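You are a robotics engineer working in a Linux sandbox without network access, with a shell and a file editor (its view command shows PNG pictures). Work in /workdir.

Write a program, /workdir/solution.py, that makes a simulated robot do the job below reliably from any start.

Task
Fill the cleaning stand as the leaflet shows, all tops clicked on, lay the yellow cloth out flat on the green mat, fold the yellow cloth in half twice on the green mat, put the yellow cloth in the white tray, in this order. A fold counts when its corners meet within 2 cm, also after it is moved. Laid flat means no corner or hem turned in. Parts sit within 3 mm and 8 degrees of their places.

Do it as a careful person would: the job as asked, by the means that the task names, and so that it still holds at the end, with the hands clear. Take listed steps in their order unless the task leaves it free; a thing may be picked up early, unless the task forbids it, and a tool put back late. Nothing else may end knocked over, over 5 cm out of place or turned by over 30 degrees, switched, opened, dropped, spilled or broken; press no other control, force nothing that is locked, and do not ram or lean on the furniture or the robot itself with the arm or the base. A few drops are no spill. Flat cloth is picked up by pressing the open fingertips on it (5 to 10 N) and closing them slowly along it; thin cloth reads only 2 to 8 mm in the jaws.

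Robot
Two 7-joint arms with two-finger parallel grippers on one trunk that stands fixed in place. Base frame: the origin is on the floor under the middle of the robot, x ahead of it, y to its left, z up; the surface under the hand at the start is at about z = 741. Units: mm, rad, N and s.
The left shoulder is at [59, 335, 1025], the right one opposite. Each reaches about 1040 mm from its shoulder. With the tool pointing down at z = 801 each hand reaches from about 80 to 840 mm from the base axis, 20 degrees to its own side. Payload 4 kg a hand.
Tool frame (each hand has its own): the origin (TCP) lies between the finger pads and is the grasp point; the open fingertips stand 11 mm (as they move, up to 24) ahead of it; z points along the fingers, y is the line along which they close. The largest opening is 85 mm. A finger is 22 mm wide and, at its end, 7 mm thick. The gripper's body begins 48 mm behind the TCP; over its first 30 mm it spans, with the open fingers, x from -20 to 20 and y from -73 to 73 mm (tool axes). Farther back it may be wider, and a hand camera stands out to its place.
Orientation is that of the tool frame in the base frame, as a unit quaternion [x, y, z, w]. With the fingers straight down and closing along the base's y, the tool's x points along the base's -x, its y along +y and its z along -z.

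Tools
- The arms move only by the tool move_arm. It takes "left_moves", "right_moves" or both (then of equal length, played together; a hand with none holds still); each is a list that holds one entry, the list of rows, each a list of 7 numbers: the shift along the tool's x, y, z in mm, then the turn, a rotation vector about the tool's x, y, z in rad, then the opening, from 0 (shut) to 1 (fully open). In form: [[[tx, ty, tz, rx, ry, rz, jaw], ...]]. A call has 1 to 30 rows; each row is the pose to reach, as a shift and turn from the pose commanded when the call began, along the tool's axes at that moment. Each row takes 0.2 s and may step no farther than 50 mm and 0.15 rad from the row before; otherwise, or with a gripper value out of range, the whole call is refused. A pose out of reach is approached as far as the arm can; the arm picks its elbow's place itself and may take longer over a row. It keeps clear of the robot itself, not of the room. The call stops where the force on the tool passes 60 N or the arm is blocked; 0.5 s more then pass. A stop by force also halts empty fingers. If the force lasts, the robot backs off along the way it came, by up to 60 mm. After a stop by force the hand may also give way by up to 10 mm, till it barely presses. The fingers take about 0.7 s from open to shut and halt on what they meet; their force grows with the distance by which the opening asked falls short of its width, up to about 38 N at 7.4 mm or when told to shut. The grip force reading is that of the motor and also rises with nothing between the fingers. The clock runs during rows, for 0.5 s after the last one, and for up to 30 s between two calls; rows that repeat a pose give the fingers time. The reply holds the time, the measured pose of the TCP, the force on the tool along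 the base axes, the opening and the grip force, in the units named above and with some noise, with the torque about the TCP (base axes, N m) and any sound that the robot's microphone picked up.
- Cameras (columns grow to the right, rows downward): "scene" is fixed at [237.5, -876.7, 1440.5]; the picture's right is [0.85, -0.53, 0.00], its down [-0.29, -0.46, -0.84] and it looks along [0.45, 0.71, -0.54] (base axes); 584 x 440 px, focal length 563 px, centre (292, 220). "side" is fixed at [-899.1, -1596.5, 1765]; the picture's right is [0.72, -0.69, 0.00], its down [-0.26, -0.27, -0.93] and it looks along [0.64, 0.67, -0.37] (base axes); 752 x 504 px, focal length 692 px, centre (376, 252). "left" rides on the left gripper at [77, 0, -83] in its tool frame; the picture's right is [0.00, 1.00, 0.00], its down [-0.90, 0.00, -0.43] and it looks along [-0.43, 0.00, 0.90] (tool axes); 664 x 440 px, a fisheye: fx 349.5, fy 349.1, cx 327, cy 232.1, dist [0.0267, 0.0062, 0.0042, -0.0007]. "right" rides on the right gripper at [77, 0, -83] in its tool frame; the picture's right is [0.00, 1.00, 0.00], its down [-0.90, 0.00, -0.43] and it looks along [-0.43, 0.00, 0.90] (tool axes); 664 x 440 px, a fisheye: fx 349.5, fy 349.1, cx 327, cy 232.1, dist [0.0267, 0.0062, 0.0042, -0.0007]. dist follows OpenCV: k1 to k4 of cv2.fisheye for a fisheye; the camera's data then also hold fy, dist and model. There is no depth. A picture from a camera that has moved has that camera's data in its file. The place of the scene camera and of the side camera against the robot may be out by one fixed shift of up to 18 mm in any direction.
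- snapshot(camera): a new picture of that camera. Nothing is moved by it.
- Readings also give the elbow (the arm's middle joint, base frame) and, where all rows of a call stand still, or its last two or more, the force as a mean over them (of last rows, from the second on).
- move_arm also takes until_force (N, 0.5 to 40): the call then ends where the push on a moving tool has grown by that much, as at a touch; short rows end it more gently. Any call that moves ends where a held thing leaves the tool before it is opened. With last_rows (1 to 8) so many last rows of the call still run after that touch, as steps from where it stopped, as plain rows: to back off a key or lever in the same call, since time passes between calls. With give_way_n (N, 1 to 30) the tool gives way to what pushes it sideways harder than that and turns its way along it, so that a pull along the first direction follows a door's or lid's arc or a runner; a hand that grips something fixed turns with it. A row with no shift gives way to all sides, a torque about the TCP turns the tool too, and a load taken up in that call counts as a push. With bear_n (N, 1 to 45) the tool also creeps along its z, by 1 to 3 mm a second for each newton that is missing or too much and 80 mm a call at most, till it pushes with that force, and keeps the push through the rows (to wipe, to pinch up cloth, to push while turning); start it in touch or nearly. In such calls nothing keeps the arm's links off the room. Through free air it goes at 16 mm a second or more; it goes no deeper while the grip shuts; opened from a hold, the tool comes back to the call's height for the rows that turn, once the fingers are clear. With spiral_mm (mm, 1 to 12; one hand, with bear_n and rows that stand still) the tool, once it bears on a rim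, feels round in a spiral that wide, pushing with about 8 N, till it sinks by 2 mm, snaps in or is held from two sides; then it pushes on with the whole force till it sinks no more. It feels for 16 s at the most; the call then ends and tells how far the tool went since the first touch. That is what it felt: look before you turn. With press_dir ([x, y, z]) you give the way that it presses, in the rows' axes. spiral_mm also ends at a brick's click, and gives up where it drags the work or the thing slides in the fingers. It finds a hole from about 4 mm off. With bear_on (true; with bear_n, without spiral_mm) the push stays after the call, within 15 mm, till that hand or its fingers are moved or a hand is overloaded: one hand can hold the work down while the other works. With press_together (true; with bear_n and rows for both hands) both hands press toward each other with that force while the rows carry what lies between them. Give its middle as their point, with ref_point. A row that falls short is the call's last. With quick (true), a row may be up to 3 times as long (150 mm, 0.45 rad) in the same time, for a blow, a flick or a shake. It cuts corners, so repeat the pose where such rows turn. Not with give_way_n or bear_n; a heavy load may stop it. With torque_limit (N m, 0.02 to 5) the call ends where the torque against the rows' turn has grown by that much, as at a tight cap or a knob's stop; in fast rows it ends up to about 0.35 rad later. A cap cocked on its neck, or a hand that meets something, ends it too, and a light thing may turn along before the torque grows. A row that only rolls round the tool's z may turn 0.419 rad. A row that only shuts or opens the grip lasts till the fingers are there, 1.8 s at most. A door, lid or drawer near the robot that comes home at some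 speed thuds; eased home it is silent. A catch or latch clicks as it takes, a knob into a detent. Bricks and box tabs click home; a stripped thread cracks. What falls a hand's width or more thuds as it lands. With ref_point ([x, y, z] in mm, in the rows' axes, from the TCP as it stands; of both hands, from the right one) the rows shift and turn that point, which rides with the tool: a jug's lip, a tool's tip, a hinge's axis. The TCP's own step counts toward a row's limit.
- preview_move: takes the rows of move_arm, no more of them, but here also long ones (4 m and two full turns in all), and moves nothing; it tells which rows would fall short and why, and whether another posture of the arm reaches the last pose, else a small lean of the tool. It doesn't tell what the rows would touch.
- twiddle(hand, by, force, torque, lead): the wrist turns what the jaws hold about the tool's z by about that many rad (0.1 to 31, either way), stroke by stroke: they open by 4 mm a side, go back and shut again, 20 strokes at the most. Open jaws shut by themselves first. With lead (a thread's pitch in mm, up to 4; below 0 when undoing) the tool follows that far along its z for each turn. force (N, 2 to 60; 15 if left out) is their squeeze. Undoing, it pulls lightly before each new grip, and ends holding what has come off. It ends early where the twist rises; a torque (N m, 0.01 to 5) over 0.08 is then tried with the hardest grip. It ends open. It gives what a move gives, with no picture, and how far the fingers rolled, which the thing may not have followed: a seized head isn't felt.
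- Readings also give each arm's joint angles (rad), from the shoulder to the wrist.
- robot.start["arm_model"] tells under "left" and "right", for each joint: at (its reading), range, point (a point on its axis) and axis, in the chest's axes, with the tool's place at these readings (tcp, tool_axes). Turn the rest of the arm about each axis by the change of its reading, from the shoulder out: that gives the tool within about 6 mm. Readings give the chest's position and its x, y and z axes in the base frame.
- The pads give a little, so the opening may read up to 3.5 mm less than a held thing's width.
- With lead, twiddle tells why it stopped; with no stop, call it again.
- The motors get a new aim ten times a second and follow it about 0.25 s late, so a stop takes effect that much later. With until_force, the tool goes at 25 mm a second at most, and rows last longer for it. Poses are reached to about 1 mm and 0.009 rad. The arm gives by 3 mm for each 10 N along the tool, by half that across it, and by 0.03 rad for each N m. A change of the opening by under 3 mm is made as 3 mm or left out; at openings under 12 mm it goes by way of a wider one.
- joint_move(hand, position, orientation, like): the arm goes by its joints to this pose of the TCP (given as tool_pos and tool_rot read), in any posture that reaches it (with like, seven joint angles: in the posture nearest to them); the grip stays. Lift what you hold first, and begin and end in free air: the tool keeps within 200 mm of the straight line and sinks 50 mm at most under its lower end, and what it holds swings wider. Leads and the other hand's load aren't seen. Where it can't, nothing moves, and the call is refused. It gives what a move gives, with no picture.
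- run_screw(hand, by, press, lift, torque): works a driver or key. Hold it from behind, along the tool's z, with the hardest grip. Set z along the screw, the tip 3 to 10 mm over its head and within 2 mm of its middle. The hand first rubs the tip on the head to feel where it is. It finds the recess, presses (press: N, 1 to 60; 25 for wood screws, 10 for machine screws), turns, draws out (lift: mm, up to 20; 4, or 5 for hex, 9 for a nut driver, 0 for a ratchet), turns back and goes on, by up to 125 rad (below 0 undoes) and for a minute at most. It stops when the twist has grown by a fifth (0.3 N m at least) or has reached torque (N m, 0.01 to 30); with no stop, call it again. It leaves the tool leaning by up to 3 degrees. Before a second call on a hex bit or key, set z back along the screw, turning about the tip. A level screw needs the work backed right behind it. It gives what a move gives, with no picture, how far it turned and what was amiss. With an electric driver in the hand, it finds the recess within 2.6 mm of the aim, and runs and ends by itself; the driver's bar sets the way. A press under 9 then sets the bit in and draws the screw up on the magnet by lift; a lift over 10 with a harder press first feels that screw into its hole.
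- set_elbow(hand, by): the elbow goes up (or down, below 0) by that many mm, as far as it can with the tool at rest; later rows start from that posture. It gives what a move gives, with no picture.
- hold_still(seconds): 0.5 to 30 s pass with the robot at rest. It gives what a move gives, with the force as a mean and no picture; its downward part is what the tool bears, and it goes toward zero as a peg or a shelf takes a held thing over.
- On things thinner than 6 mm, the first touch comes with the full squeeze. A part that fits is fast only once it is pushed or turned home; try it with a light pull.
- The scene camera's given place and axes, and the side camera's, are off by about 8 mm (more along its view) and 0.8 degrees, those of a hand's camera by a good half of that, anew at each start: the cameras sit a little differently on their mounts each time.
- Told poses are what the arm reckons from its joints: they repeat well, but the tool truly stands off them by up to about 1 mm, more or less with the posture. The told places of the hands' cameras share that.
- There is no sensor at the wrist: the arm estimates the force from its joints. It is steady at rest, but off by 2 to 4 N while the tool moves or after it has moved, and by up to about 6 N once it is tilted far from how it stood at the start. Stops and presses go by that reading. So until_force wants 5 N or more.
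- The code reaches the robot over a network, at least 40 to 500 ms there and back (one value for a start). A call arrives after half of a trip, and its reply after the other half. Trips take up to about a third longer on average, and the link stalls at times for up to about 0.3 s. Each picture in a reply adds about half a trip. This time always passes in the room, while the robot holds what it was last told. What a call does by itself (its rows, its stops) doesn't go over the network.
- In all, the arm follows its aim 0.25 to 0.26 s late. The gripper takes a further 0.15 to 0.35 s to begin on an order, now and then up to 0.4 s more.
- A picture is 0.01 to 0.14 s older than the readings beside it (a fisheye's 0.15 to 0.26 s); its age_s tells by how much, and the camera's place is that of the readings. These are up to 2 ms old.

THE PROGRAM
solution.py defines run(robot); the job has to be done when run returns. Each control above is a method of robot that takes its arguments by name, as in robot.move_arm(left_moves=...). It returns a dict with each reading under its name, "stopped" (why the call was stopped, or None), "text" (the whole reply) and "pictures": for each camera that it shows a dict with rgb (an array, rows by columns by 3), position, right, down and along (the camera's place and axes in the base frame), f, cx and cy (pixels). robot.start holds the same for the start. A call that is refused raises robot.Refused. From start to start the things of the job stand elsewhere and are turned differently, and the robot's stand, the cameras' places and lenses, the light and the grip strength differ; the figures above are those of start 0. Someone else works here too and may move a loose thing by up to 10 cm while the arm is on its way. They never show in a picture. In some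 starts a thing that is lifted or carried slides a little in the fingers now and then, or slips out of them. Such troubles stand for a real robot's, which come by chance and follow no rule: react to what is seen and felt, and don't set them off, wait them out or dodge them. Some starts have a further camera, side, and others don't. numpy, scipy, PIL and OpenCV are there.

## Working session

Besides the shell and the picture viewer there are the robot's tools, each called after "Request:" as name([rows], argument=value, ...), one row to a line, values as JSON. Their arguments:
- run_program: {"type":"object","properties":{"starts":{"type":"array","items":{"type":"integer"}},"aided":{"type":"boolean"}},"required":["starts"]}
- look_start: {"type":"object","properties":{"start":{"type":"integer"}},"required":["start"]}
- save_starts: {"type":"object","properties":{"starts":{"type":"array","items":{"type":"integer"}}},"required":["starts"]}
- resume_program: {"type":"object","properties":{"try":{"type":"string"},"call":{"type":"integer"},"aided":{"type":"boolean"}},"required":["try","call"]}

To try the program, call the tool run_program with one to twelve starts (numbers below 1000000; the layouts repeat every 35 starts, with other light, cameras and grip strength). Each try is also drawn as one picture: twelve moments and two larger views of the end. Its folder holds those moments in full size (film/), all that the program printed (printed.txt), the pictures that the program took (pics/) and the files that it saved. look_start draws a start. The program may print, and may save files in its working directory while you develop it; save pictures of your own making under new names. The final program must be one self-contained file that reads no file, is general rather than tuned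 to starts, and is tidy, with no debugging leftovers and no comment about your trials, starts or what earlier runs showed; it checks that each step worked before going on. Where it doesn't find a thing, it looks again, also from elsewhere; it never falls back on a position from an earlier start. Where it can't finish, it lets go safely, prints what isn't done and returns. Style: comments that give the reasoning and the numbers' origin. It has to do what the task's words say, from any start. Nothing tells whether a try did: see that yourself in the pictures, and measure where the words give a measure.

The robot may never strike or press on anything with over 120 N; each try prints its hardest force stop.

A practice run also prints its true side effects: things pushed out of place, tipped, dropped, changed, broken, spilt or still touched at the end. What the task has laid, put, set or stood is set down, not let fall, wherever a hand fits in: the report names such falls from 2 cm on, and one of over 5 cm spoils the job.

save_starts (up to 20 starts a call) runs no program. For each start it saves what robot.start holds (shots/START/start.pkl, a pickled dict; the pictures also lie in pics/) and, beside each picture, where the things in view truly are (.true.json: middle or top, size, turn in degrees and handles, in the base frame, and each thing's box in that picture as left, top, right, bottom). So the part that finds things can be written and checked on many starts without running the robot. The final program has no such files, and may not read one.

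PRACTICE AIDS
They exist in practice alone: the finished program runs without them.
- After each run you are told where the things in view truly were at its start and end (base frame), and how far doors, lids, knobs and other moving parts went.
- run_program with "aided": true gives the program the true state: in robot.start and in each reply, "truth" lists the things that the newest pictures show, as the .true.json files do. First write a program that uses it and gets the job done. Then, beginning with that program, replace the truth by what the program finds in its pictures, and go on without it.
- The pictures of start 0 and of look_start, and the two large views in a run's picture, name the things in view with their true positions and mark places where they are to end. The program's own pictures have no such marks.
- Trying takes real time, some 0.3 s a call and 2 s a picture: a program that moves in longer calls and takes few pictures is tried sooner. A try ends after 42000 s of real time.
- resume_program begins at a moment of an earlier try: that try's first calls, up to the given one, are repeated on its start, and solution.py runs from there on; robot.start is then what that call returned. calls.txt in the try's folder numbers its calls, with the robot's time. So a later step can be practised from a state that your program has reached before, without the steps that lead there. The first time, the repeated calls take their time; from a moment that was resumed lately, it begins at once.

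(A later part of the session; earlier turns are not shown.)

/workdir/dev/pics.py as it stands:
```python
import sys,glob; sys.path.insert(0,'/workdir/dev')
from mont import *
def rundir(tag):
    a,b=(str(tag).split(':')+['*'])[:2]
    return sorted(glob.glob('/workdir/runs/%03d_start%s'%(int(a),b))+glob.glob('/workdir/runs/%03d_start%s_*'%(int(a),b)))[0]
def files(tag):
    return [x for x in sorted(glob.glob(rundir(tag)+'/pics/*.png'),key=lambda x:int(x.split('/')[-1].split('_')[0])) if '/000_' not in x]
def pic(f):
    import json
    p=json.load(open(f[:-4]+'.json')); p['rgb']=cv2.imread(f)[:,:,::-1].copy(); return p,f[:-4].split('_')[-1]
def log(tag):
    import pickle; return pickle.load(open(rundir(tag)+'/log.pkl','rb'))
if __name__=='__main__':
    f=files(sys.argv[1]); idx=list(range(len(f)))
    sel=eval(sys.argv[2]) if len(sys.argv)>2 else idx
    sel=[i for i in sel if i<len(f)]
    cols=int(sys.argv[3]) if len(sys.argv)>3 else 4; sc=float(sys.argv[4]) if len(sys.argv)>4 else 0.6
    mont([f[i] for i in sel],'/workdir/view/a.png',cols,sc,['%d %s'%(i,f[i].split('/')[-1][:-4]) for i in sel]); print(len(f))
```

Request:
run_program(starts=[159,245,246,247,248,249,250,251,252,253,254,255], aided=false)

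```text
start 159: the program ran to its end; ended at 3143 s after 1272 calls; force stops 0; side effects: none; picture: runs/092_start159/film.png
truly, at the start (base frame, mm): screen spray bottle middle [534.0, 415.0, 779.0], turned -32.0 degrees; dust blower bulb middle [532.0, 343.0, 775.0], turned -67.0 degrees; glue remover bottle middle [477.0, 477.0, 769.0], turned 1.0 degrees; swab tube middle [465.0, 337.0, 772.0], turned 81.0 degrees; lens brush middle [485.0, 215.0, 769.0], turned -93.0 degrees; spray cap middle [614.0, 258.0, 748.0], turned -59.0 degrees; blower nozzle middle [602.0, 450.0, 743.0], turned 36.0 degrees; dropper cap middle [711.0, 79.0, 745.0], turned 73.0 degrees; swab cap middle [427.0, 232.0, 744.0], turned -10.0 degrees; yellow cloth middle [509.0, -369.0, 753.0], its own corners [[585.0, -381.0, 735.0], [532.0, -438.0, 737.0], [439.0, -348.0, 735.0], [544.0, -270.0, 736.0]], 23% lying open; green mat top [602.0, -22.0, 737.0], turned -95.0 degrees; tray top [827.0, -375.0, 739.0], turned -62.0 degrees; cleaning stand middle [700.0, 301.0, 750.0], turned -95.0 degrees
truly, at the end (base frame, mm): screen spray bottle middle [707.0, 377.0, 787.0], turned -33.0 degrees; dust blower bulb middle [702.0, 324.0, 783.0], turned -46.0 degrees; glue remover bottle middle [699.0, 276.0, 777.0], turned 1.0 degrees; swab tube middle [696.0, 241.0, 780.0], turned 77.0 degrees; lens brush middle [693.0, 212.0, 777.0], turned -94.0 degrees; spray cap middle [707.0, 377.0, 822.0], turned -106.0 degrees; blower nozzle middle [702.0, 324.0, 837.0], turned -130.0 degrees; dropper cap middle [699.0, 276.0, 805.0], turned 53.0 degrees; swab cap middle [696.0, 241.0, 812.0], turned -11.0 degrees; yellow cloth middle [829.0, -379.0, 745.0], its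 own corners [[748.0, -330.0, 743.0], [748.0, -334.0, 749.0], [746.0, -327.0, 739.0], [746.0, -327.0, 741.0]], 24% lying open; green mat top [602.0, -22.0, 737.0], turned -95.0 degrees; tray top [827.0, -375.0, 739.0], turned -62.0 degrees; teal mailer left inner wall middle [486.0, -626.0, 736.0], turned to 0.0 degrees (shut 90.0, open 0.0); teal mailer left wall top middle [483.0, -663.0, 736.0], turned to 0.0 degrees (shut 90.0, open 0.0); teal mailer left front ear middle [380.0, -700.0, 736.0], turned to -0.0 degrees (shut 90.0, open 0.0); teal mailer left outer wall middle [480.0, -701.0, 736.0], turned to 0.0 degrees (shut 90.0, open 0.0)
truly, parts that move: teal mailer left inner wall turns from 90 (shut) to 0 (open) degrees: 0 at the start, 0 to 0 on the way, 0 at the end; teal mailer left wall top turns from 90 (shut) to 0 (open) degrees: 0 at the start, 0 to 0 on the way, 0 at the end; teal mailer left front ear turns from 90 (shut) to 0 (open) degrees: -0 at the start, -0 to -0 on the way, -0 at the end; teal mailer left outer wall turns from 90 (shut) to 0 (open) degrees: 0 at the start, 0 to 0 on the way, 0 at the end; teal mailer left back ear turns from 90 (shut) to 0 (open) degrees: 0 at the start, 0 to 0 on the way, 0 at the end; teal mailer left lid wing turns from 90 (shut) to 0 (open) degrees: 0 at the start, 0 to 0 on the way, 0 at the end
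Done.

start 245: the program ran to its end; ended at 1399 s after 539 calls; force stops 0; side effects: none; picture: runs/092_start245/film.png
truly, at the start (base frame, mm): screen spray bottle middle [447.0, 433.0, 793.0], turned -11.0 degrees; dust blower bulb middle [584.0, 410.0, 789.0], turned -148.0 degrees; glue remover bottle middle [454.0, 357.0, 783.0], turned -65.0 degrees; swab tube middle [455.0, 510.0, 786.0], turned -33.0 degrees; lens brush middle [438.0, 301.0, 783.0], turned -79.0 degrees; spray cap middle [518.0, 258.0, 762.0], turned 13.0 degrees; blower nozzle middle [590.0, 303.0, 757.0], turned -52.0 degrees; dropper cap middle [519.0, 337.0, 757.0], turned -89.0 degrees; swab cap middle [444.0, 252.0, 758.0], turned 75.0 degrees; yellow cloth middle [495.0, -374.0, 767.0], its own corners [[580.0, -338.0, 749.0], [553.0, -418.0, 749.0], [424.0, -395.0, 749.0], [416.0, -272.0, 749.0]], 29% lying open; green mat top [586.0, 11.0, 751.0], turned -93.0 degrees; tray top [771.0, -354.0, 753.0], turned -55.0 degrees; cleaning stand middle [675.0, 336.0, 764.0], turned -93.0 degrees; white tray middle [771.0, -354.0, 761.0], turned -55.0 degrees
truly, at the end (base frame, mm): screen spray bottle middle [681.0, 412.0, 801.0], turned -12.0 degrees; dust blower bulb middle [677.0, 359.0, 797.0], turned -144.0 degrees; glue remover bottle middle [675.0, 312.0, 791.0], turned -65.0 degrees; swab tube middle [673.0, 277.0, 794.0], turned -34.0 degrees; lens brush middle [670.0, 247.0, 791.0], turned -79.0 degrees; spray cap middle [681.0, 412.0, 836.0], turned 12.0 degrees; blower nozzle middle [677.0, 359.0, 851.0], turned -125.0 degrees; dropper cap middle [675.0, 312.0, 819.0], turned -71.0 degrees; swab cap middle [673.0, 277.0, 826.0],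 turned 74.0 degrees; yellow cloth middle [777.0, -346.0, 757.0], its own corners [[781.0, -249.0, 753.0], [776.0, -252.0, 760.0], [779.0, -247.0, 758.0], [780.0, -248.0, 755.0]], 26% lying open; green mat top [586.0, 11.0, 751.0], turned -93.0 degrees; tray top [771.0, -354.0, 753.0], turned -55.0 degrees; teal mailer left inner wall middle [487.0, -597.0, 750.0], turned to 0.0 degrees (shut 90.0, open 0.0); teal mailer left wall top middle [485.0, -634.0, 750.0], turned to 0.0 degrees (shut 90.0, open 0.0); teal mailer left front ear middle [382.0, -674.0, 750.0], turned to -0.0 degrees (shut 90.0, open 0.0); teal mailer left outer wall middle [482.0, -672.0, 750.0], turned to 0.0 degrees (shut 90.0, open 0.0)
truly, parts that move: teal mailer left inner wall turns from 90 (shut) to 0 (open) degrees: 0 at the start, 0 to 0 on the way, 0 at the end; teal mailer left wall top turns from 90 (shut) to 0 (open) degrees: 0 at the start, 0 to 0 on the way, 0 at the end; teal mailer left front ear turns from 90 (shut) to 0 (open) degrees: -0 at the start, -0 to -0 on the way, -0 at the end; teal mailer left outer wall turns from 90 (shut) to 0 (open) degrees: 0 at the start, 0 to 0 on the way, 0 at the end; teal mailer left back ear turns from 90 (shut) to 0 (open) degrees: 0 at the start, 0 to 0 on the way, 0 at the end
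Done.

start 246: the program ran to its end; ended at 1062 s after 477 calls; force stops 0; side effects: none; picture: runs/092_start246/film.png
truly, at the start (base frame, mm): screen spray bottle middle [509.0, 422.0, 778.0], turned -73.0 degrees; dust blower bulb middle [516.0, 265.0, 774.0], turned -130.0 degrees; glue remover bottle middle [427.0, 496.0, 768.0], turned 167.0 degrees; swab tube middle [544.0, 377.0, 771.0], turned -44.0 degrees; lens brush middle [588.0, 294.0, 768.0], turned -103.0 degrees; spray cap middle [601.0, 369.0, 747.0], turned -54.0 degrees; blower nozzle middle [567.0, 494.0, 742.0], turned -120.0 degrees; dropper cap middle [430.0, 265.0, 743.0], turned -1.0 degrees; swab cap middle [408.0, 319.0, 743.0], turned 169.0 degrees; yellow cloth middle [592.0, -299.0, 752.0], its own corners [[651.0, -238.0, 744.0], [662.0, -316.0, 736.0], [543.0, -359.0, 735.0], [497.0, -226.0, 735.0]], 28% lying open; green mat top [636.0, 48.0, 736.0], turned -83.0 degrees; tray top [946.0, -234.0, 738.0], turned -58.0 degrees; cleaning stand middle [668.0, 384.0, 749.0], turned -83.0 degrees; leaflet middle [935.0, 308.0, 867.0], turned -81.0 degrees
truly, at the end (base frame, mm): screen spray bottle middle [659.0, 459.0, 786.0], turned -70.0 degrees; dust blower bulb middle [666.0, 407.0, 782.0], turned -140.0 degrees; glue remover bottle middle [670.0, 360.0, 776.0], turned 168.0 degrees; swab tube middle [674.0, 325.0, 779.0], turned -44.0 degrees; lens brush middle [678.0, 295.0, 776.0], turned -103.0 degrees; spray cap middle [659.0, 459.0, 821.0], turned -132.0 degrees; dropper cap middle [670.0, 360.0, 805.0], turned 83.0 degrees; swab cap middle [674.0, 324.0, 811.0], turned 170.0 degrees; yellow cloth middle [932.0, -229.0, 743.0],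 its own corners [[846.0, -185.0, 744.0], [849.0, -192.0, 745.0], [842.0, -188.0, 739.0], [843.0, -186.0, 741.0]], 25% lying open; green mat top [636.0, 48.0, 736.0], turned -83.0 degrees; tray top [946.0, -234.0, 738.0], turned -58.0 degrees; teal mailer left front ear middle [554.0, -661.0, 735.0], turned to -0.0 degrees (shut 90.0, open 0.0); teal mailer left inner wall middle [644.0, -567.0, 735.0], turned to 0.0 degrees (shut 90.0, open 0.0); teal mailer left wall top middle [648.0, -604.0, 735.0], turned to 0.0 degrees (shut 90.0, open 0.0); teal mailer left outer wall middle [652.0, -642.0, 735.0], turned to 0.0 degrees (shut 90.0, open 0.0)
truly, parts that move: teal mailer left front ear turns from 90 (shut) to 0 (open) degrees: -0 at the start, -0 to -0 on the way, -0 at the end; teal mailer left inner wall turns from 90 (shut) to 0 (open) degrees: 0 at the start, 0 to 0 on the way, 0 at the end; teal mailer left wall top turns from 90 (shut) to 0 (open) degrees: 0 at the start, 0 to 0 on the way, 0 at the end; teal mailer left outer wall turns from 90 (shut) to 0 (open) degrees: 0 at the start, 0 to 0 on the way, 0 at the end; teal mailer left back ear turns from 90 (shut) to 0 (open) degrees: 0 at the start, 0 to 0 on the way, 0 at the end; teal mailer left lid wing turns from 90 (shut) to 0 (open) degrees: 0 at the start, 0 to 0 on the way, 0 at the end
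Done.

start 247: the program ran to its end; ended at 1283 s after 533 calls; force stops 0; side effects: none; picture: runs/092_start247/film.png
truly, at the start (base frame, mm): screen spray bottle middle [498.0, 389.0, 789.0], turned -56.0 degrees; dust blower bulb middle [583.0, 349.0, 785.0], turned -86.0 degrees; glue remover bottle middle [502.0, 451.0, 778.0], turned -27.0 degrees; swab tube middle [458.0, 500.0, 781.0], turned -160.0 degrees; lens brush middle [522.0, 280.0, 779.0], turned -80.0 degrees; spray cap middle [598.0, 441.0, 757.0], turned -77.0 degrees; blower nozzle middle [514.0, 523.0, 752.0], turned -177.0 degrees; dropper cap middle [473.0, 311.0, 753.0], turned 106.0 degrees; swab cap middle [575.0, 289.0, 753.0], turned 1.0 degrees; yellow cloth middle [616.0, -276.0, 763.0], its own corners [[705.0, -249.0, 745.0], [658.0, -325.0, 745.0], [533.0, -290.0, 745.0], [615.0, -180.0, 745.0]], 29% lying open; green mat top [650.0, 62.0, 746.0], turned -85.0 degrees; tray top [901.0, -247.0, 748.0], turned -55.0 degrees; cleaning stand middle [692.0, 397.0, 759.0], turned -85.0 degrees
truly, at the end (base frame, mm): screen spray bottle middle [684.0, 472.0, 796.0], turned -57.0 degrees; dust blower bulb middle [689.0, 419.0, 793.0], turned -90.0 degrees; glue remover bottle middle [693.0, 372.0, 786.0], turned -26.0 degrees; swab tube middle [696.0, 337.0, 789.0], turned -161.0 degrees; lens brush middle [699.0, 307.0, 787.0], turned -81.0 degrees; spray cap middle [684.0, 472.0, 832.0], turned -123.0 degrees; blower nozzle middle [689.0, 419.0, 847.0], turned -36.0 degrees; dropper cap middle [693.0, 372.0, 815.0], turned -106.0 degrees; swab cap middle [696.0, 337.0, 822.0], turned 1.0 degrees; yellow cloth middle [903.0, -242.0, 752.0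], its own corners [[811.0, -211.0, 749.0], [809.0, -216.0, 757.0], [807.0, -213.0, 755.0], [810.0, -210.0, 751.0]], 26% lying open; green mat top [650.0, 62.0, 746.0], turned -85.0 degrees; tray top [901.0, -247.0, 748.0], turned -55.0 degrees; teal mailer left front ear middle [546.0, -644.0, 746.0], turned to -0.0 degrees (shut 90.0, open 0.0); teal mailer left inner wall middle [638.0, -553.0, 746.0], turned to 0.0 degrees (shut 90.0, open 0.0); teal mailer left wall top middle [641.0, -590.0, 746.0], turned to 0.0 degrees (shut 90.0, open 0.0); teal mailer left outer wall middle [644.0, -628.0, 746.0], turned to 0.0 degrees (shut 90.0, open 0.0)
truly, parts that move: teal mailer left front ear turns from 90 (shut) to 0 (open) degrees: -0 at the start, -0 to -0 on the way, -0 at the end; teal mailer left inner wall turns from 90 (shut) to 0 (open) degrees: 0 at the start, 0 to 0 on the way, 0 at the end; teal mailer left wall top turns from 90 (shut) to 0 (open) degrees: 0 at the start, 0 to 0 on the way, 0 at the end; teal mailer left outer wall turns from 90 (shut) to 0 (open) degrees: 0 at the start, 0 to 0 on the way, 0 at the end; teal mailer left back ear turns from 90 (shut) to 0 (open) degrees: 0 at the start, 0 to 0 on the way, 0 at the end; teal mailer left lid wing turns from 90 (shut) to 0 (open) degrees: 0 at the start, 0 to 0 on the way, 0 at the end
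Done.

start 248: the program ran to its end; ended at 1309 s after 547 calls; force stops 0; side effects: none; picture: runs/092_start248/film.png
truly, at the start (base frame, mm): screen spray bottle middle [626.0, 523.0, 784.0], turned -57.0 degrees; dust blower bulb middle [513.0, 400.0, 780.0], turned -139.0 degrees; glue remover bottle middle [613.0, 465.0, 774.0], turned -98.0 degrees; swab tube middle [442.0, 405.0, 777.0], turned -31.0 degrees; lens brush middle [594.0, 351.0, 774.0], turned -121.0 degrees; spray cap middle [433.0, 309.0, 753.0], turned 65.0 degrees; blower nozzle middle [508.0, 323.0, 748.0], turned 141.0 degrees; dropper cap middle [546.0, 504.0, 749.0], turned -163.0 degrees; swab cap middle [587.0, 278.0, 749.0], turned 51.0 degrees; yellow cloth middle [577.0, -286.0, 759.0], its own corners [[658.0, -273.0, 741.0], [633.0, -355.0, 747.0], [512.0, -277.0, 741.0], [597.0, -187.0, 741.0]], 26% lying open; green mat top [669.0, 62.0, 742.0], turned -85.0 degrees; tray top [875.0, -299.0, 744.0], turned -96.0 degrees; cleaning stand middle [708.0, 397.0, 755.0], turned -85.0 degrees
truly, at the end (base frame, mm): screen spray bottle middle [700.0, 473.0, 792.0], turned -56.0 degrees; dust blower bulb middle [705.0, 420.0, 788.0], turned -160.0 degrees; glue remover bottle middle [710.0, 372.0, 782.0], turned -134.0 degrees; swab tube middle [714.0, 337.0, 785.0], turned -29.0 degrees; lens brush middle [716.0, 307.0, 782.0], turned -121.0 degrees; spray cap middle [700.0, 473.0, 827.0], turned 65.0 degrees; blower nozzle middle [705.0, 420.0, 842.0], turned 78.0 degrees; dropper cap middle [710.0, 372.0, 811.0], turned -91.0 degrees; swab cap middle [714.0, 337.0, 817.0], turned 51.0 degrees; yellow cloth middle [872.0, -293.0, 748.0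], its own corners [[808.0, -217.0, 745.0], [808.0, -222.0, 751.0], [807.0, -219.0, 748.0], [808.0, -217.0, 746.0]], 25% lying open; green mat top [669.0, 62.0, 742.0], turned -85.0 degrees; tray top [875.0, -299.0, 744.0], turned -96.0 degrees; teal mailer left front ear middle [573.0, -646.0, 741.0], turned to -0.0 degrees (shut 90.0, open 0.0); teal mailer left inner wall middle [664.0, -554.0, 741.0], turned to 0.0 degrees (shut 90.0, open 0.0); teal mailer left wall top middle [668.0, -591.0, 741.0], turned to 0.0 degrees (shut 90.0, open 0.0); teal mailer left outer wall middle [672.0, -628.0, 741.0], turned to 0.0 degrees (shut 90.0, open 0.0)
truly, parts that move: teal mailer left front ear turns from 90 (shut) to 0 (open) degrees: -0 at the start, -0 to -0 on the way, -0 at the end; teal mailer left inner wall turns from 90 (shut) to 0 (open) degrees: 0 at the start, 0 to 0 on the way, 0 at the end; teal mailer left wall top turns from 90 (shut) to 0 (open) degrees: 0 at the start, 0 to 0 on the way, 0 at the end; teal mailer left outer wall turns from 90 (shut) to 0 (open) degrees: 0 at the start, 0 to 0 on the way, 0 at the end; teal mailer left back ear turns from 90 (shut) to 0 (open) degrees: 0 at the start, 0 to 0 on the way, 0 at the end; teal mailer left lid wing turns from 90 (shut) to 0 (open) degrees: 0 at the start, 0 to 0 on the way, 0 at the end
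Done.

start 249: the program ran to its end; ended at 1580 s after 657 calls; force stops 0; side effects: none; picture: runs/092_start249/film.png
truly, at the start (base frame, mm): screen spray bottle middle [458.0, 427.0, 791.0], turned 82.0 degrees; dust blower bulb middle [495.0, 318.0, 787.0], turned 137.0 degrees; glue remover bottle middle [517.0, 385.0, 781.0], turned 27.0 degrees; swab tube middle [443.0, 259.0, 784.0], turned 94.0 degrees; lens brush middle [584.0, 211.0, 781.0], turned -99.0 degrees; spray cap middle [583.0, 376.0, 760.0], turned -162.0 degrees; blower nozzle middle [507.0, 234.0, 755.0], turned 53.0 degrees; dropper cap middle [630.0, 402.0, 755.0], turned 145.0 degrees; swab cap middle [560.0, 165.0, 756.0], turned 57.0 degrees; yellow cloth middle [495.0, -432.0, 767.0], its own corners [[565.0, -382.0, 747.0], [564.0, -467.0, 747.0], [445.0, -502.0, 747.0], [514.0, -378.0, 760.0]], 22% lying open; green mat top [579.0, -69.0, 749.0], turned -95.0 degrees; tray top [791.0, -409.0, 751.0], turned -75.0 degrees; cleaning stand middle [676.0, 254.0, 762.0], turned -95.0 degrees; white tray middle [791.0, -409.0, 759.0], turned -75.0 degrees
truly, at the end (base frame, mm): screen spray bottle middle [682.0, 330.0, 799.0], turned 80.0 degrees; dust blower bulb middle [678.0, 276.0, 795.0], turned 138.0 degrees; glue remover bottle middle [673.0, 228.0, 789.0], turned 26.0 degrees; swab tube middle [671.0, 194.0, 792.0], turned 94.0 degrees; lens brush middle [668.0, 164.0, 789.0], turned -99.0 degrees; spray cap middle [682.0, 330.0, 834.0], turned -163.0 degrees; blower nozzle middle [678.0, 276.0, 849.0], turned 71.0 degrees; dropper cap middle [673.0, 228.0, 817.0], turned 74.0 degrees; swab cap middle [671.0, 194.0, 824.0], turned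 57.0 degrees; yellow cloth middle [791.0, -407.0, 755.0], its own corners [[711.0, -354.0, 751.0], [709.0, -351.0, 756.0], [707.0, -353.0, 755.0], [711.0, -355.0, 753.0]], 26% lying open; green mat top [579.0, -69.0, 749.0], turned -95.0 degrees; tray top [791.0, -409.0, 751.0], turned -75.0 degrees; teal mailer left inner wall middle [465.0, -673.0, 748.0], turned to 0.0 degrees (shut 90.0, open 0.0); teal mailer left wall top middle [462.0, -710.0, 748.0], turned to 0.0 degrees (shut 90.0, open 0.0); teal mailer left front ear middle [359.0, -748.0, 748.0], turned to -0.0 degrees (shut 90.0, open 0.0); teal mailer left outer wall middle [459.0, -748.0, 748.0], turned to 0.0 degrees (shut 90.0, open 0.0)
truly, parts that move: teal mailer left inner wall turns from 90 (shut) to 0 (open) degrees: 0 at the start, 0 to 0 on the way, 0 at the end; teal mailer left wall top turns from 90 (shut) to 0 (open) degrees: 0 at the start, 0 to 0 on the way, 0 at the end; teal mailer left front ear turns from 90 (shut) to 0 (open) degrees: -0 at the start, -0 to -0 on the way, -0 at the end; teal mailer left outer wall turns from 90 (shut) to 0 (open) degrees: 0 at the start, 0 to 0 on the way, 0 at the end; teal mailer left back ear turns from 90 (shut) to 0 (open) degrees: 0 at the start, 0 to 0 on the way, 0 at the end; teal mailer left lid wing turns from 90 (shut) to 0 (open) degrees: 0 at the start, 0 to 0 on the way, 0 at the end
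Done.

start 250: the program ran to its end; ended at 1220 s after 520 calls; force stops 0; side effects: none; picture: runs/092_start250/film.png
truly, at the start (base frame, mm): screen spray bottle middle [444.0, 449.0, 794.0], turned -26.0 degrees; dust blower bulb middle [575.0, 371.0, 790.0], turned 55.0 degrees; glue remover bottle middle [695.0, 441.0, 784.0], turned -28.0 degrees; swab tube middle [455.0, 305.0, 787.0], turned 66.0 degrees; lens brush middle [550.0, 216.0, 784.0], turned -84.0 degrees; spray cap middle [440.0, 361.0, 763.0], turned -4.0 degrees; blower nozzle middle [602.0, 214.0, 758.0], turned -72.0 degrees; dropper cap middle [545.0, 260.0, 758.0], turned -137.0 degrees; swab cap middle [519.0, 311.0, 759.0], turned 98.0 degrees; yellow cloth middle [579.0, -385.0, 769.0], its own corners [[658.0, -386.0, 754.0], [599.0, -453.0, 752.0], [518.0, -378.0, 751.0], [534.0, -272.0, 751.0]], 24% lying open; green mat top [651.0, -45.0, 752.0], turned -91.0 degrees; tray top [811.0, -400.0, 754.0], turned -74.0 degrees; cleaning stand middle [724.0, 284.0, 765.0], turned -91.0 degrees
truly, at the end (base frame, mm): screen spray bottle middle [725.0, 360.0, 802.0], turned -26.0 degrees; dust blower bulb middle [724.0, 307.0, 798.0], turned 56.0 degrees; glue remover bottle middle [724.0, 259.0, 792.0], turned -29.0 degrees; swab tube middle [722.0, 224.0, 795.0], turned 67.0 degrees; lens brush middle [722.0, 194.0, 792.0], turned -85.0 degrees; spray cap middle [725.0, 360.0, 837.0], turned -4.0 degrees; blower nozzle middle [724.0, 307.0, 852.0], turned 67.0 degrees; dropper cap middle [724.0, 259.0, 820.0], turned 61.0 degrees; swab cap middle [722.0, 224.0, 827.0], turned 99.0 degrees; yellow cloth middle [810.0, -395.0, 759.0], its own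 corners [[725.0, -345.0, 755.0], [727.0, -352.0, 760.0], [723.0, -349.0, 758.0], [725.0, -344.0, 756.0]], 25% lying open; green mat top [651.0, -45.0, 752.0], turned -91.0 degrees; tray top [811.0, -400.0, 754.0], turned -74.0 degrees; teal mailer left inner wall middle [580.0, -656.0, 751.0], turned to 0.0 degrees (shut 90.0, open 0.0); teal mailer left front ear middle [480.0, -738.0, 751.0], turned to -0.0 degrees (shut 90.0, open 0.0); teal mailer left wall top middle [580.0, -693.0, 751.0], turned to 0.0 degrees (shut 90.0, open 0.0); teal mailer left outer wall middle [580.0, -731.0, 751.0], turned to 0.0 degrees (shut 90.0, open 0.0)
truly, parts that move: teal mailer left inner wall turns from 90 (shut) to 0 (open) degrees: 0 at the start, 0 to 0 on the way, 0 at the end; teal mailer left front ear turns from 90 (shut) to 0 (open) degrees: -0 at the start, -0 to -0 on the way, -0 at the end; teal mailer left wall top turns from 90 (shut) to 0 (open) degrees: 0 at the start, 0 to 0 on the way, 0 at the end; teal mailer left outer wall turns from 90 (shut) to 0 (open) degrees: 0 at the start, 0 to 0 on the way, 0 at the end; teal mailer left back ear turns from 90 (shut) to 0 (open) degrees: 0 at the start, 0 to 0 on the way, 0 at the end
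Done.

start 251: the program ran to its end; ended at 1203 s after 526 calls; force stops 0; side effects: none; picture: runs/092_start251/film.png
truly, at the start (base frame, mm): screen spray bottle middle [504.0, 434.0, 782.0], turned 89.0 degrees; dust blower bulb middle [366.0, 471.0, 778.0], turned 40.0 degrees; glue remover bottle middle [538.0, 341.0, 772.0], turned -165.0 degrees; swab tube middle [519.0, 384.0, 775.0], turned 31.0 degrees; lens brush middle [431.0, 240.0, 772.0], turned -79.0 degrees; spray cap middle [427.0, 297.0, 751.0], turned -102.0 degrees; blower nozzle middle [362.0, 274.0, 746.0], turned 88.0 degrees; dropper cap middle [523.0, 284.0, 746.0], turned -70.0 degrees; swab cap middle [436.0, 351.0, 747.0], turned -8.0 degrees; yellow cloth middle [480.0, -315.0, 755.0], its own corners [[561.0, -291.0, 747.0], [533.0, -370.0, 739.0], [409.0, -331.0, 739.0], [401.0, -211.0, 739.0]], 31% lying open; green mat top [581.0, 25.0, 740.0], turned -85.0 degrees; tray top [737.0, -344.0, 742.0], turned -87.0 degrees; cleaning stand middle [625.0, 359.0, 753.0], turned -85.0 degrees; white tray middle [737.0, -344.0, 750.0], turned -87.0 degrees
truly, at the end (base frame, mm): screen spray bottle middle [618.0, 435.0, 790.0], turned 90.0 degrees; dust blower bulb middle [623.0, 382.0, 786.0], turned 40.0 degrees; glue remover bottle middle [627.0, 334.0, 780.0], turned -165.0 degrees; swab tube middle [629.0, 300.0, 783.0], turned 30.0 degrees; lens brush middle [632.0, 269.0, 780.0], turned -80.0 degrees; spray cap middle [618.0, 435.0, 825.0], turned -102.0 degrees; blower nozzle middle [623.0, 382.0, 840.0], turned 63.0 degrees; dropper cap middle [627.0, 334.0, 808.0], turned 69.0 degrees; swab cap middle [629.0, 300.0, 815.0], turned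 -9.0 degrees; yellow cloth middle [732.0, -337.0, 746.0], its own corners [[661.0, -273.0, 743.0], [662.0, -275.0, 749.0], [659.0, -270.0, 746.0], [659.0, -270.0, 744.0]], 25% lying open; green mat top [581.0, 25.0, 740.0], turned -85.0 degrees; tray top [737.0, -344.0, 742.0], turned -87.0 degrees; teal mailer left inner wall middle [566.0, -590.0, 739.0], turned to 0.0 degrees (shut 90.0, open 0.0); teal mailer left front ear middle [474.0, -681.0, 739.0], turned to -0.0 degrees (shut 90.0, open 0.0); teal mailer left wall top middle [569.0, -628.0, 739.0], turned to 0.0 degrees (shut 90.0, open 0.0); teal mailer left outer wall middle [572.0, -665.0, 739.0], turned to 0.0 degrees (shut 90.0, open 0.0)
truly, parts that move: teal mailer left inner wall turns from 90 (shut) to 0 (open) degrees: 0 at the start, 0 to 0 on the way, 0 at the end; teal mailer left front ear turns from 90 (shut) to 0 (open) degrees: -0 at the start, -0 to -0 on the way, -0 at the end; teal mailer left wall top turns from 90 (shut) to 0 (open) degrees: 0 at the start, 0 to 0 on the way, 0 at the end; teal mailer left outer wall turns from 90 (shut) to 0 (open) degrees: 0 at the start, 0 to 0 on the way, 0 at the end; teal mailer left back ear turns from 90 (shut) to 0 (open) degrees: 0 at the start, 0 to 0 on the way, 0 at the end; teal mailer left lid wing turns from 90 (shut) to 0 (open) degrees: 0 at the start, 0 to 0 on the way, 0 at the end
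Done.

start 252: the program ran to its end; ended at 1485 s after 636 calls; force stops 0; side effects: none; picture: runs/092_start252/film.png
truly, at the start (base frame, mm): screen spray bottle middle [621.0, 372.0, 780.0], turned 163.0 degrees; dust blower bulb middle [626.0, 457.0, 777.0], turned -68.0 degrees; glue remover bottle middle [438.0, 259.0, 770.0], turned 92.0 degrees; swab tube middle [626.0, 198.0, 773.0], turned 97.0 degrees; lens brush middle [630.0, 293.0, 771.0], turned -87.0 degrees; spray cap middle [587.0, 253.0, 749.0], turned -49.0 degrees; blower nozzle middle [473.0, 438.0, 744.0], turned -145.0 degrees; dropper cap middle [521.0, 296.0, 745.0], turned 121.0 degrees; swab cap middle [487.0, 380.0, 745.0], turned -73.0 degrees; yellow cloth middle [491.0, -365.0, 755.0], its own corners [[575.0, -359.0, 741.0], [523.0, -422.0, 737.0], [425.0, -369.0, 737.0], [451.0, -248.0, 738.0]], 29% lying open; green mat top [610.0, -22.0, 738.0], turned -96.0 degrees; tray top [738.0, -401.0, 740.0], turned -107.0 degrees; cleaning stand middle [715.0, 299.0, 751.0], turned -96.0 degrees
truly, at the end (base frame, mm): screen spray bottle middle [723.0, 375.0, 788.0], turned 161.0 degrees; dust blower bulb middle [717.0, 322.0, 785.0], turned -70.0 degrees; glue remover bottle middle [713.0, 274.0, 778.0], turned 95.0 degrees; swab tube middle [708.0, 239.0, 781.0], turned 95.0 degrees; lens brush middle [704.0, 210.0, 779.0], turned -87.0 degrees; spray cap middle [723.0, 375.0, 823.0], turned -50.0 degrees; blower nozzle middle [717.0, 322.0, 838.0], turned -132.0 degrees; dropper cap middle [713.0, 274.0, 807.0], turned -114.0 degrees; swab cap middle [708.0, 239.0, 813.0], turned -75.0 degrees; yellow cloth middle [728.0, -398.0, 744.0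], its own corners [[667.0, -317.0, 743.0], [671.0, -316.0, 744.0], [673.0, -320.0, 746.0], [663.0, -321.0, 741.0]], 26% lying open; green mat top [610.0, -22.0, 738.0], turned -96.0 degrees; tray top [738.0, -401.0, 740.0], turned -107.0 degrees; teal mailer left inner wall middle [481.0, -624.0, 738.0], turned to 0.0 degrees (shut 90.0, open 0.0); teal mailer left wall top middle [477.0, -661.0, 738.0], turned to 0.0 degrees (shut 90.0, open 0.0); teal mailer left front ear middle [373.0, -696.0, 738.0], turned to -0.0 degrees (shut 90.0, open 0.0); teal mailer left outer wall middle [473.0, -698.0, 738.0], turned to 0.0 degrees (shut 90.0, open 0.0)
truly, parts that move: teal mailer left inner wall turns from 90 (shut) to 0 (open) degrees: 0 at the start, 0 to 0 on the way, 0 at the end; teal mailer left wall top turns from 90 (shut) to 0 (open) degrees: 0 at the start, 0 to 0 on the way, 0 at the end; teal mailer left front ear turns from 90 (shut) to 0 (open) degrees: -0 at the start, -0 to -0 on the way, -0 at the end; teal mailer left outer wall turns from 90 (shut) to 0 (open) degrees: 0 at the start, 0 to 0 on the way, 0 at the end; teal mailer left back ear turns from 90 (shut) to 0 (open) degrees: 0 at the start, 0 to 0 on the way, 0 at the end; teal mailer left lid wing turns from 90 (shut) to 0 (open) degrees: 0 at the start, 0 to 0 on the way, 0 at the end
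Done.

start 253: the program ran to its end; ended at 3233 s after 1224 calls; force stops 0; side effects: none; picture: runs/092_start253/film.png
truly, at the start (base frame, mm): screen spray bottle middle [467.0, 432.0, 794.0], turned -62.0 degrees; dust blower bulb middle [555.0, 476.0, 790.0], turned -126.0 degrees; glue remover bottle middle [453.0, 381.0, 784.0], turned -95.0 degrees; swab tube middle [534.0, 419.0, 787.0], turned 174.0 degrees; lens brush middle [518.0, 337.0, 784.0], turned -111.0 degrees; spray cap middle [632.0, 564.0, 763.0], turned 165.0 degrees; blower nozzle middle [403.0, 457.0, 758.0], turned 156.0 degrees; dropper cap middle [428.0, 506.0, 758.0], turned -87.0 degrees; swab cap middle [401.0, 329.0, 759.0], turned 140.0 degrees; yellow cloth middle [404.0, -278.0, 767.0], its own corners [[491.0, -264.0, 758.0], [449.0, -336.0, 751.0], [324.0, -281.0, 751.0], [343.0, -167.0, 751.0]], 31% lying open; green mat top [584.0, 97.0, 752.0], turned -96.0 degrees; tray top [845.0, -239.0, 754.0], turned -84.0 degrees; cleaning stand middle [691.0, 417.0, 765.0], turned -96.0 degrees
truly, at the end (base frame, mm): screen spray bottle middle [699.0, 492.0, 802.0], turned -86.0 degrees; dust blower bulb middle [693.0, 440.0, 798.0], turned -122.0 degrees; glue remover bottle middle [688.0, 392.0, 792.0], turned -93.0 degrees; swab tube middle [684.0, 358.0, 795.0], turned 173.0 degrees; lens brush middle [680.0, 328.0, 792.0], turned -112.0 degrees; spray cap middle [699.0, 492.0, 837.0], turned 163.0 degrees; blower nozzle middle [693.0, 440.0, 852.0], turned 97.0 degrees; dropper cap middle [688.0, 392.0, 820.0], turned -175.0 degrees; swab cap middle [684.0, 358.0, 827.0], turned 139.0 degrees; yellow cloth middle [832.0, -236.0, 757.0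], its own corners [[748.0, -181.0, 757.0], [746.0, -187.0, 756.0], [755.0, -189.0, 771.0], [746.0, -183.0, 758.0]], 27% lying open; green mat top [584.0, 97.0, 752.0], turned -96.0 degrees; tray top [845.0, -239.0, 754.0], turned -84.0 degrees; teal mailer left inner wall middle [452.0, -504.0, 751.0], turned to 0.0 degrees (shut 90.0, open 0.0); teal mailer left wall top middle [447.0, -541.0, 751.0], turned to 0.0 degrees (shut 90.0, open 0.0); teal mailer left outer wall middle [443.0, -578.0, 751.0], turned to 0.0 degrees (shut 90.0, open 0.0); teal mailer left front ear middle [343.0, -575.0, 751.0], turned to -0.0 degrees (shut 90.0, open 0.0)
truly, parts that move: teal mailer left inner wall turns from 90 (shut) to 0 (open) degrees: 0 at the start, 0 to 0 on the way, 0 at the end; teal mailer left wall top turns from 90 (shut) to 0 (open) degrees: 0 at the start, 0 to 0 on the way, 0 at the end; teal mailer left outer wall turns from 90 (shut) to 0 (open) degrees: 0 at the start, 0 to 0 on the way, 0 at the end; teal mailer left front ear turns from 90 (shut) to 0 (open) degrees: -0 at the start, -0 to -0 on the way, -0 at the end; teal mailer left back ear turns from 90 (shut) to 0 (open) degrees: 0 at the start, 0 to 0 on the way, 0 at the end
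Done.

start 254: the program ran to its end; ended at 1259 s after 535 calls; force stops 0; side effects: none; picture: runs/092_start254/film.png
truly, at the start (base frame, mm): screen spray bottle middle [533.0, 370.0, 788.0], turned 117.0 degrees; dust blower bulb middle [562.0, 461.0, 784.0], turned 165.0 degrees; glue remover bottle middle [540.0, 229.0, 778.0], turned 165.0 degrees; swab tube middle [591.0, 222.0, 781.0], turned -89.0 degrees; lens brush middle [476.0, 279.0, 778.0], turned -113.0 degrees; spray cap middle [591.0, 352.0, 757.0], turned -99.0 degrees; blower nozzle middle [464.0, 436.0, 752.0], turned -171.0 degrees; dropper cap middle [566.0, 522.0, 752.0], turned -71.0 degrees; swab cap middle [548.0, 280.0, 753.0], turned -37.0 degrees; yellow cloth middle [530.0, -365.0, 762.0], its own corners [[615.0, -366.0, 751.0], [562.0, -432.0, 745.0], [451.0, -357.0, 745.0], [530.0, -256.0, 747.0]], 29% lying open; green mat top [620.0, 6.0, 746.0], turned -89.0 degrees; tray top [860.0, -318.0, 748.0], turned -85.0 degrees; cleaning stand middle [683.0, 337.0, 759.0], turned -89.0 degrees
truly, at the end (base frame, mm): screen spray bottle middle [680.0, 414.0, 796.0], turned 117.0 degrees; dust blower bulb middle [682.0, 358.0, 792.0], turned 164.0 degrees; glue remover bottle middle [682.0, 312.0, 786.0], turned 131.0 degrees; swab tube middle [684.0, 277.0, 789.0], turned -91.0 degrees; lens brush middle [684.0, 246.0, 786.0], turned -114.0 degrees; spray cap middle [680.0, 414.0, 831.0], turned -66.0 degrees; blower nozzle middle [682.0, 358.0, 846.0], turned -131.0 degrees; dropper cap middle [682.0, 312.0, 814.0], turned -124.0 degrees; swab cap middle [684.0, 277.0, 821.0], turned -38.0 degrees; yellow cloth middle [854.0, -311.0, 752.0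], its own corners [[784.0, -245.0, 749.0], [784.0, -244.0, 754.0], [782.0, -241.0, 753.0], [784.0, -242.0, 750.0]], 26% lying open; green mat top [620.0, 6.0, 746.0], turned -89.0 degrees; tray top [860.0, -318.0, 748.0], turned -85.0 degrees; teal mailer left inner wall middle [568.0, -607.0, 745.0], turned to 0.0 degrees (shut 90.0, open 0.0); teal mailer left front ear middle [470.0, -693.0, 745.0], turned to -0.0 degrees (shut 90.0, open 0.0); teal mailer left wall top middle [569.0, -645.0, 745.0], turned to 0.0 degrees (shut 90.0, open 0.0); teal mailer left outer wall middle [570.0, -682.0, 745.0], turned to 0.0 degrees (shut 90.0, open 0.0)
truly, parts that move: teal mailer left inner wall turns from 90 (shut) to 0 (open) degrees: 0 at the start, 0 to 0 on the way, 0 at the end; teal mailer left front ear turns from 90 (shut) to 0 (open) degrees: -0 at the start, -0 to -0 on the way, -0 at the end; teal mailer left wall top turns from 90 (shut) to 0 (open) degrees: 0 at the start, 0 to 0 on the way, 0 at the end; teal mailer left outer wall turns from 90 (shut) to 0 (open) degrees: 0 at the start, 0 to 0 on the way, 0 at the end; teal mailer left back ear turns from 90 (shut) to 0 (open) degrees: 0 at the start, 0 to 0 on the way, 0 at the end; teal mailer left lid wing turns from 90 (shut) to 0 (open) degrees: 0 at the start, 0 to 0 on the way, 0 at the end
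Done.

start 255: the program ran to its end; ended at 1226 s after 543 calls; force stops 0; side effects: none; picture: runs/092_start255/film.png
truly, at the start (base frame, mm): screen spray bottle middle [511.0, 361.0, 785.0], turned 135.0 degrees; dust blower bulb middle [583.0, 409.0, 781.0], turned -88.0 degrees; glue remover bottle middle [489.0, 486.0, 775.0], turned 162.0 degrees; swab tube middle [544.0, 481.0, 778.0], turned 134.0 degrees; lens brush middle [514.0, 305.0, 775.0], turned -55.0 degrees; spray cap middle [397.0, 448.0, 754.0], turned -100.0 degrees; blower nozzle middle [437.0, 238.0, 749.0], turned -7.0 degrees; dropper cap middle [592.0, 330.0, 749.0], turned -55.0 degrees; swab cap middle [528.0, 243.0, 750.0], turned 121.0 degrees; yellow cloth middle [512.0, -416.0, 761.0], its own corners [[579.0, -343.0, 742.0], [606.0, -436.0, 742.0], [458.0, -468.0, 742.0], [502.0, -327.0, 742.0]], 25% lying open; green mat top [598.0, -8.0, 743.0], turned -90.0 degrees; tray top [843.0, -336.0, 745.0], turned -80.0 degrees; cleaning stand middle [671.0, 321.0, 756.0], turned -90.0 degrees
truly, at the end (base frame, mm): screen spray bottle middle [672.0, 396.0, 793.0], turned 134.0 degrees; dust blower bulb middle [671.0, 341.0, 789.0], turned -110.0 degrees; glue remover bottle middle [670.0, 294.0, 783.0], turned 126.0 degrees; swab tube middle [670.0, 259.0, 786.0], turned 134.0 degrees; lens brush middle [670.0, 229.0, 783.0], turned -56.0 degrees; spray cap middle [672.0, 396.0, 828.0], turned -101.0 degrees; blower nozzle middle [671.0, 341.0, 843.0], turned 63.0 degrees; dropper cap middle [670.0, 294.0, 811.0], turned 81.0 degrees; swab cap middle [670.0, 259.0, 818.0], turned 121.0 degrees; yellow cloth middle [842.0, -330.0, 750.0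], its own corners [[767.0, -266.0, 746.0], [770.0, -273.0, 754.0], [767.0, -267.0, 751.0], [766.0, -264.0, 747.0]], 26% lying open; green mat top [598.0, -8.0, 743.0], turned -90.0 degrees; tray top [843.0, -336.0, 745.0], turned -80.0 degrees; teal mailer left inner wall middle [529.0, -619.0, 742.0], turned to 0.0 degrees (shut 90.0, open 0.0); teal mailer left wall top middle [529.0, -657.0, 742.0], turned to 0.0 degrees (shut 90.0, open 0.0); teal mailer left front ear middle [429.0, -702.0, 742.0], turned to -0.0 degrees (shut 90.0, open 0.0); teal mailer left outer wall middle [529.0, -695.0, 742.0], turned to 0.0 degrees (shut 90.0, open 0.0)
truly, parts that move: teal mailer left inner wall turns from 90 (shut) to 0 (open) degrees: 0 at the start, 0 to 0 on the way, 0 at the end; teal mailer left wall top turns from 90 (shut) to 0 (open) degrees: 0 at the start, 0 to 0 on the way, 0 at the end; teal mailer left front ear turns from 90 (shut) to 0 (open) degrees: -0 at the start, -0 to -0 on the way, -0 at the end; teal mailer left outer wall turns from 90 (shut) to 0 (open) degrees: 0 at the start, 0 to 0 on the way, 0 at the end; teal mailer left back ear turns from 90 (shut) to 0 (open) degrees: 0 at the start, 0 to 0 on the way, 0 at the end; teal mailer left lid wing turns from 90 (shut) to 0 (open) degrees: 0 at the start, 0 to 0 on the way, 0 at the end
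Done.
```

View /workdir/runs/092_start246/film.png

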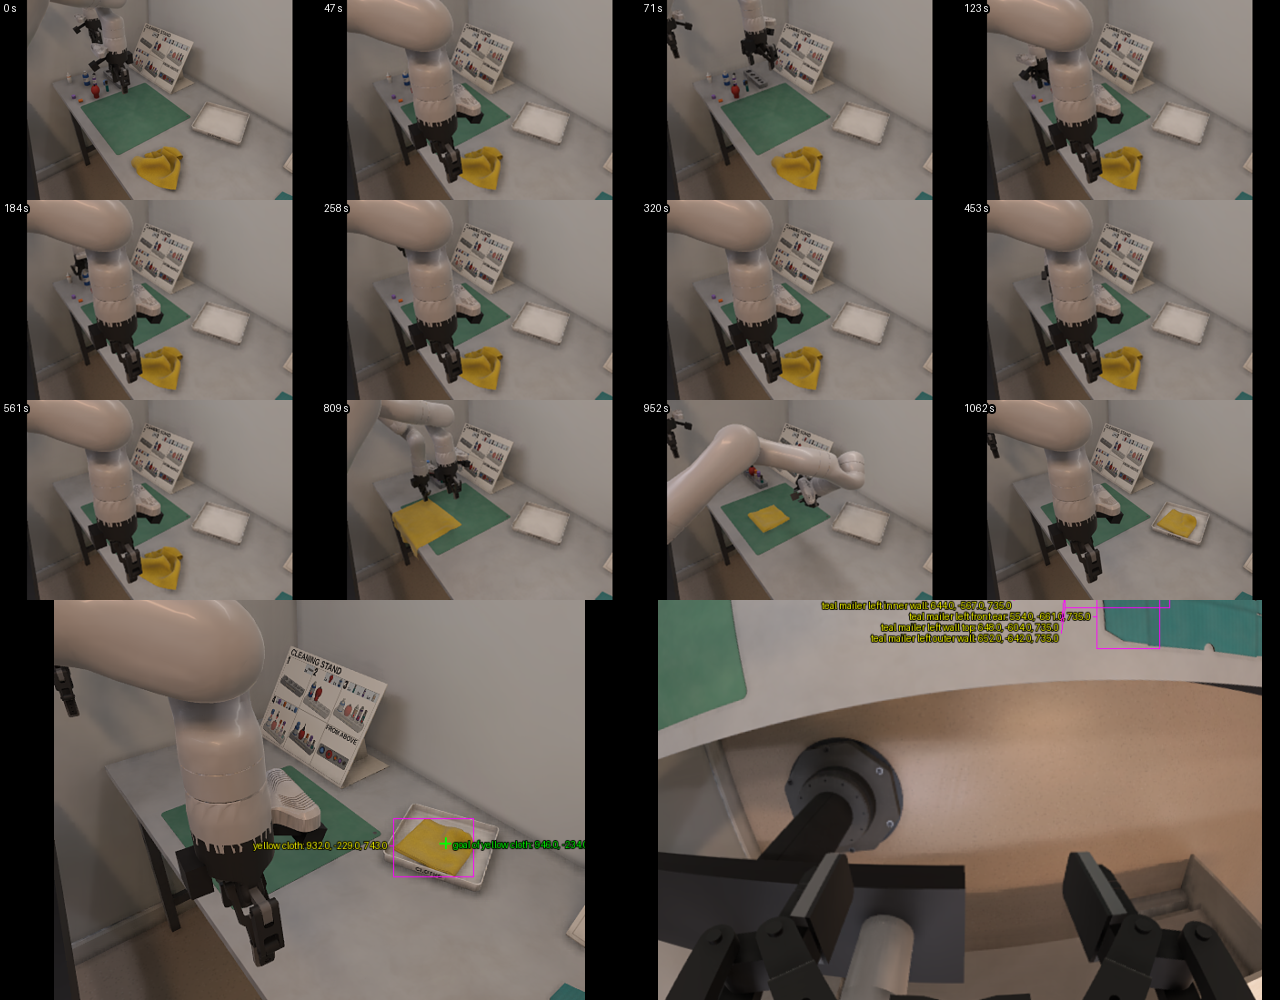

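```bash
cd /workdir && cp solution.py dev/solution_r92.py && cp -r dev/src dev/src_r92 && ls runs/092_start253 runs/092_start253/film | head -40; ls runs/092_start253/pics | wc -l; tail -5 runs/092_start253/calls.txt | cut -c1-300; cat dev/mp.py; cat dev/top.py
```

```text
runs/092_start253:
calls.txt
film
film.png
pics
printed.txt
solution.py

runs/092_start253/film:
00_0s.png
01_58s.png
02_157s.png
03_289s.png
04_447s.png
05_685s.png
06_1064s.png
07_1328s.png
08_1661s.png
09_2052s.png
10_2808s.png
11_3233s.png
490
1220 3225.4 s snapshot
1221 3227.3 s joint_move
1222 3228.3 s move_arm
1223 3232.3 s joint_move
1224 3233.3 s move_arm
import sys; sys.path.insert(0,'/workdir/dev')
from pics import *
# mp.py cols scale RUN:START,i,j,k ...
import os; os.system("rm -f /workdir/view/a.png")
F=[];N=[]
for a in sys.argv[3:]:
    t,*ix=a.split(','); f=files(t)
    for i in map(int,ix):
        if i<len(f): F.append(f[i]); N.append('%s %d'%(t,i%len(f)))
mont(F,'/workdir/view/a.png',int(sys.argv[1]),float(sys.argv[2]),N)
from t_cal import *
import re,ast
# top.py COLS SIZE RUN:START,i,j  -> rectified top views centred on the cloth, true corners (red), next touch points (blue)
cols,S=int(sys.argv[1]),int(sys.argv[2]); T=[]
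for a in sys.argv[3:]:
    tag,*ix=a.split(','); R=load(tag); L=open(rundir(tag)+'/debug.txt').read().split('\n'); off=0 if 'mat [' not in ''.join(L[:3]).replace('true mat','') else 1
    for i in ix:
        V=R.view(int(i))
        try: P=Patch(V,R.mat); c=P.box()[0]; ar=P.area/297**2
        except Trouble: c=np.zeros(3); ar=0
        u,v=np.meshgrid(np.linspace(210,-210,S),np.linspace(210,-210,S))
        g=c+np.dstack([v,u,0*u+1.5])
        im=np.ascontiguousarray(sample(V.rgb,V.project(R.mat.to_base(g)))[...,::-1]).astype(np.float32)
        im=np.clip(im+2.5*(im-cv2.GaussianBlur(im,(0,0),4))*(np.abs(im-cv2.GaussianBlur(im,(0,0),4)).max(axis=2,keepdims=True)<25),0,255).astype(np.uint8)
        px=lambda p:(int((210-(p[1]-c[1]))*S/420),int((210-(p[0]-c[0]))*S/420))
        k=[n for n,l in enumerate(L) if '|p%d] CLOTH  ['%(int(i)+off) in l]; txt=''
        if k:
            for n,p in enumerate(ast.literal_eval(re.search(r'\[\[.*\]\]',L[k[0]]).group())): cv2.circle(im,px(p),3,(0,0,255),-1); cv2.putText(im,str(n),px(p),0,0.4,(0,0,200),1)
            for l in L[k[0]+1:]:
                if ' patch ' in l: txt+=' ->'+l.split()[3]; break
                if m:=re.search(r'(?:felt \w+|shut right) \[(.*?)\]',l): cv2.circle(im,px([float(x) for x in m[1].split()]),3,(255,0,0),-1)
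                if 'pinched' in l: txt+=' '+'/'.join(re.findall(r"(?:right|left)'?,? ([\d.]+)",l))
        cv2.putText(im,'%s %s %.2f'%(tag,i,ar),(3,14),0,0.45,(0,0,255),1); cv2.putText(im,txt,(3,S-6),0,0.45,(0,0,255),1); T.append(im)
while len(T)%cols: T.append(0*T[0])
cv2.imwrite('/workdir/view/a.png',np.vstack([np.hstack(T[k:k+cols]) for k in range(0,len(T),cols)]))
```

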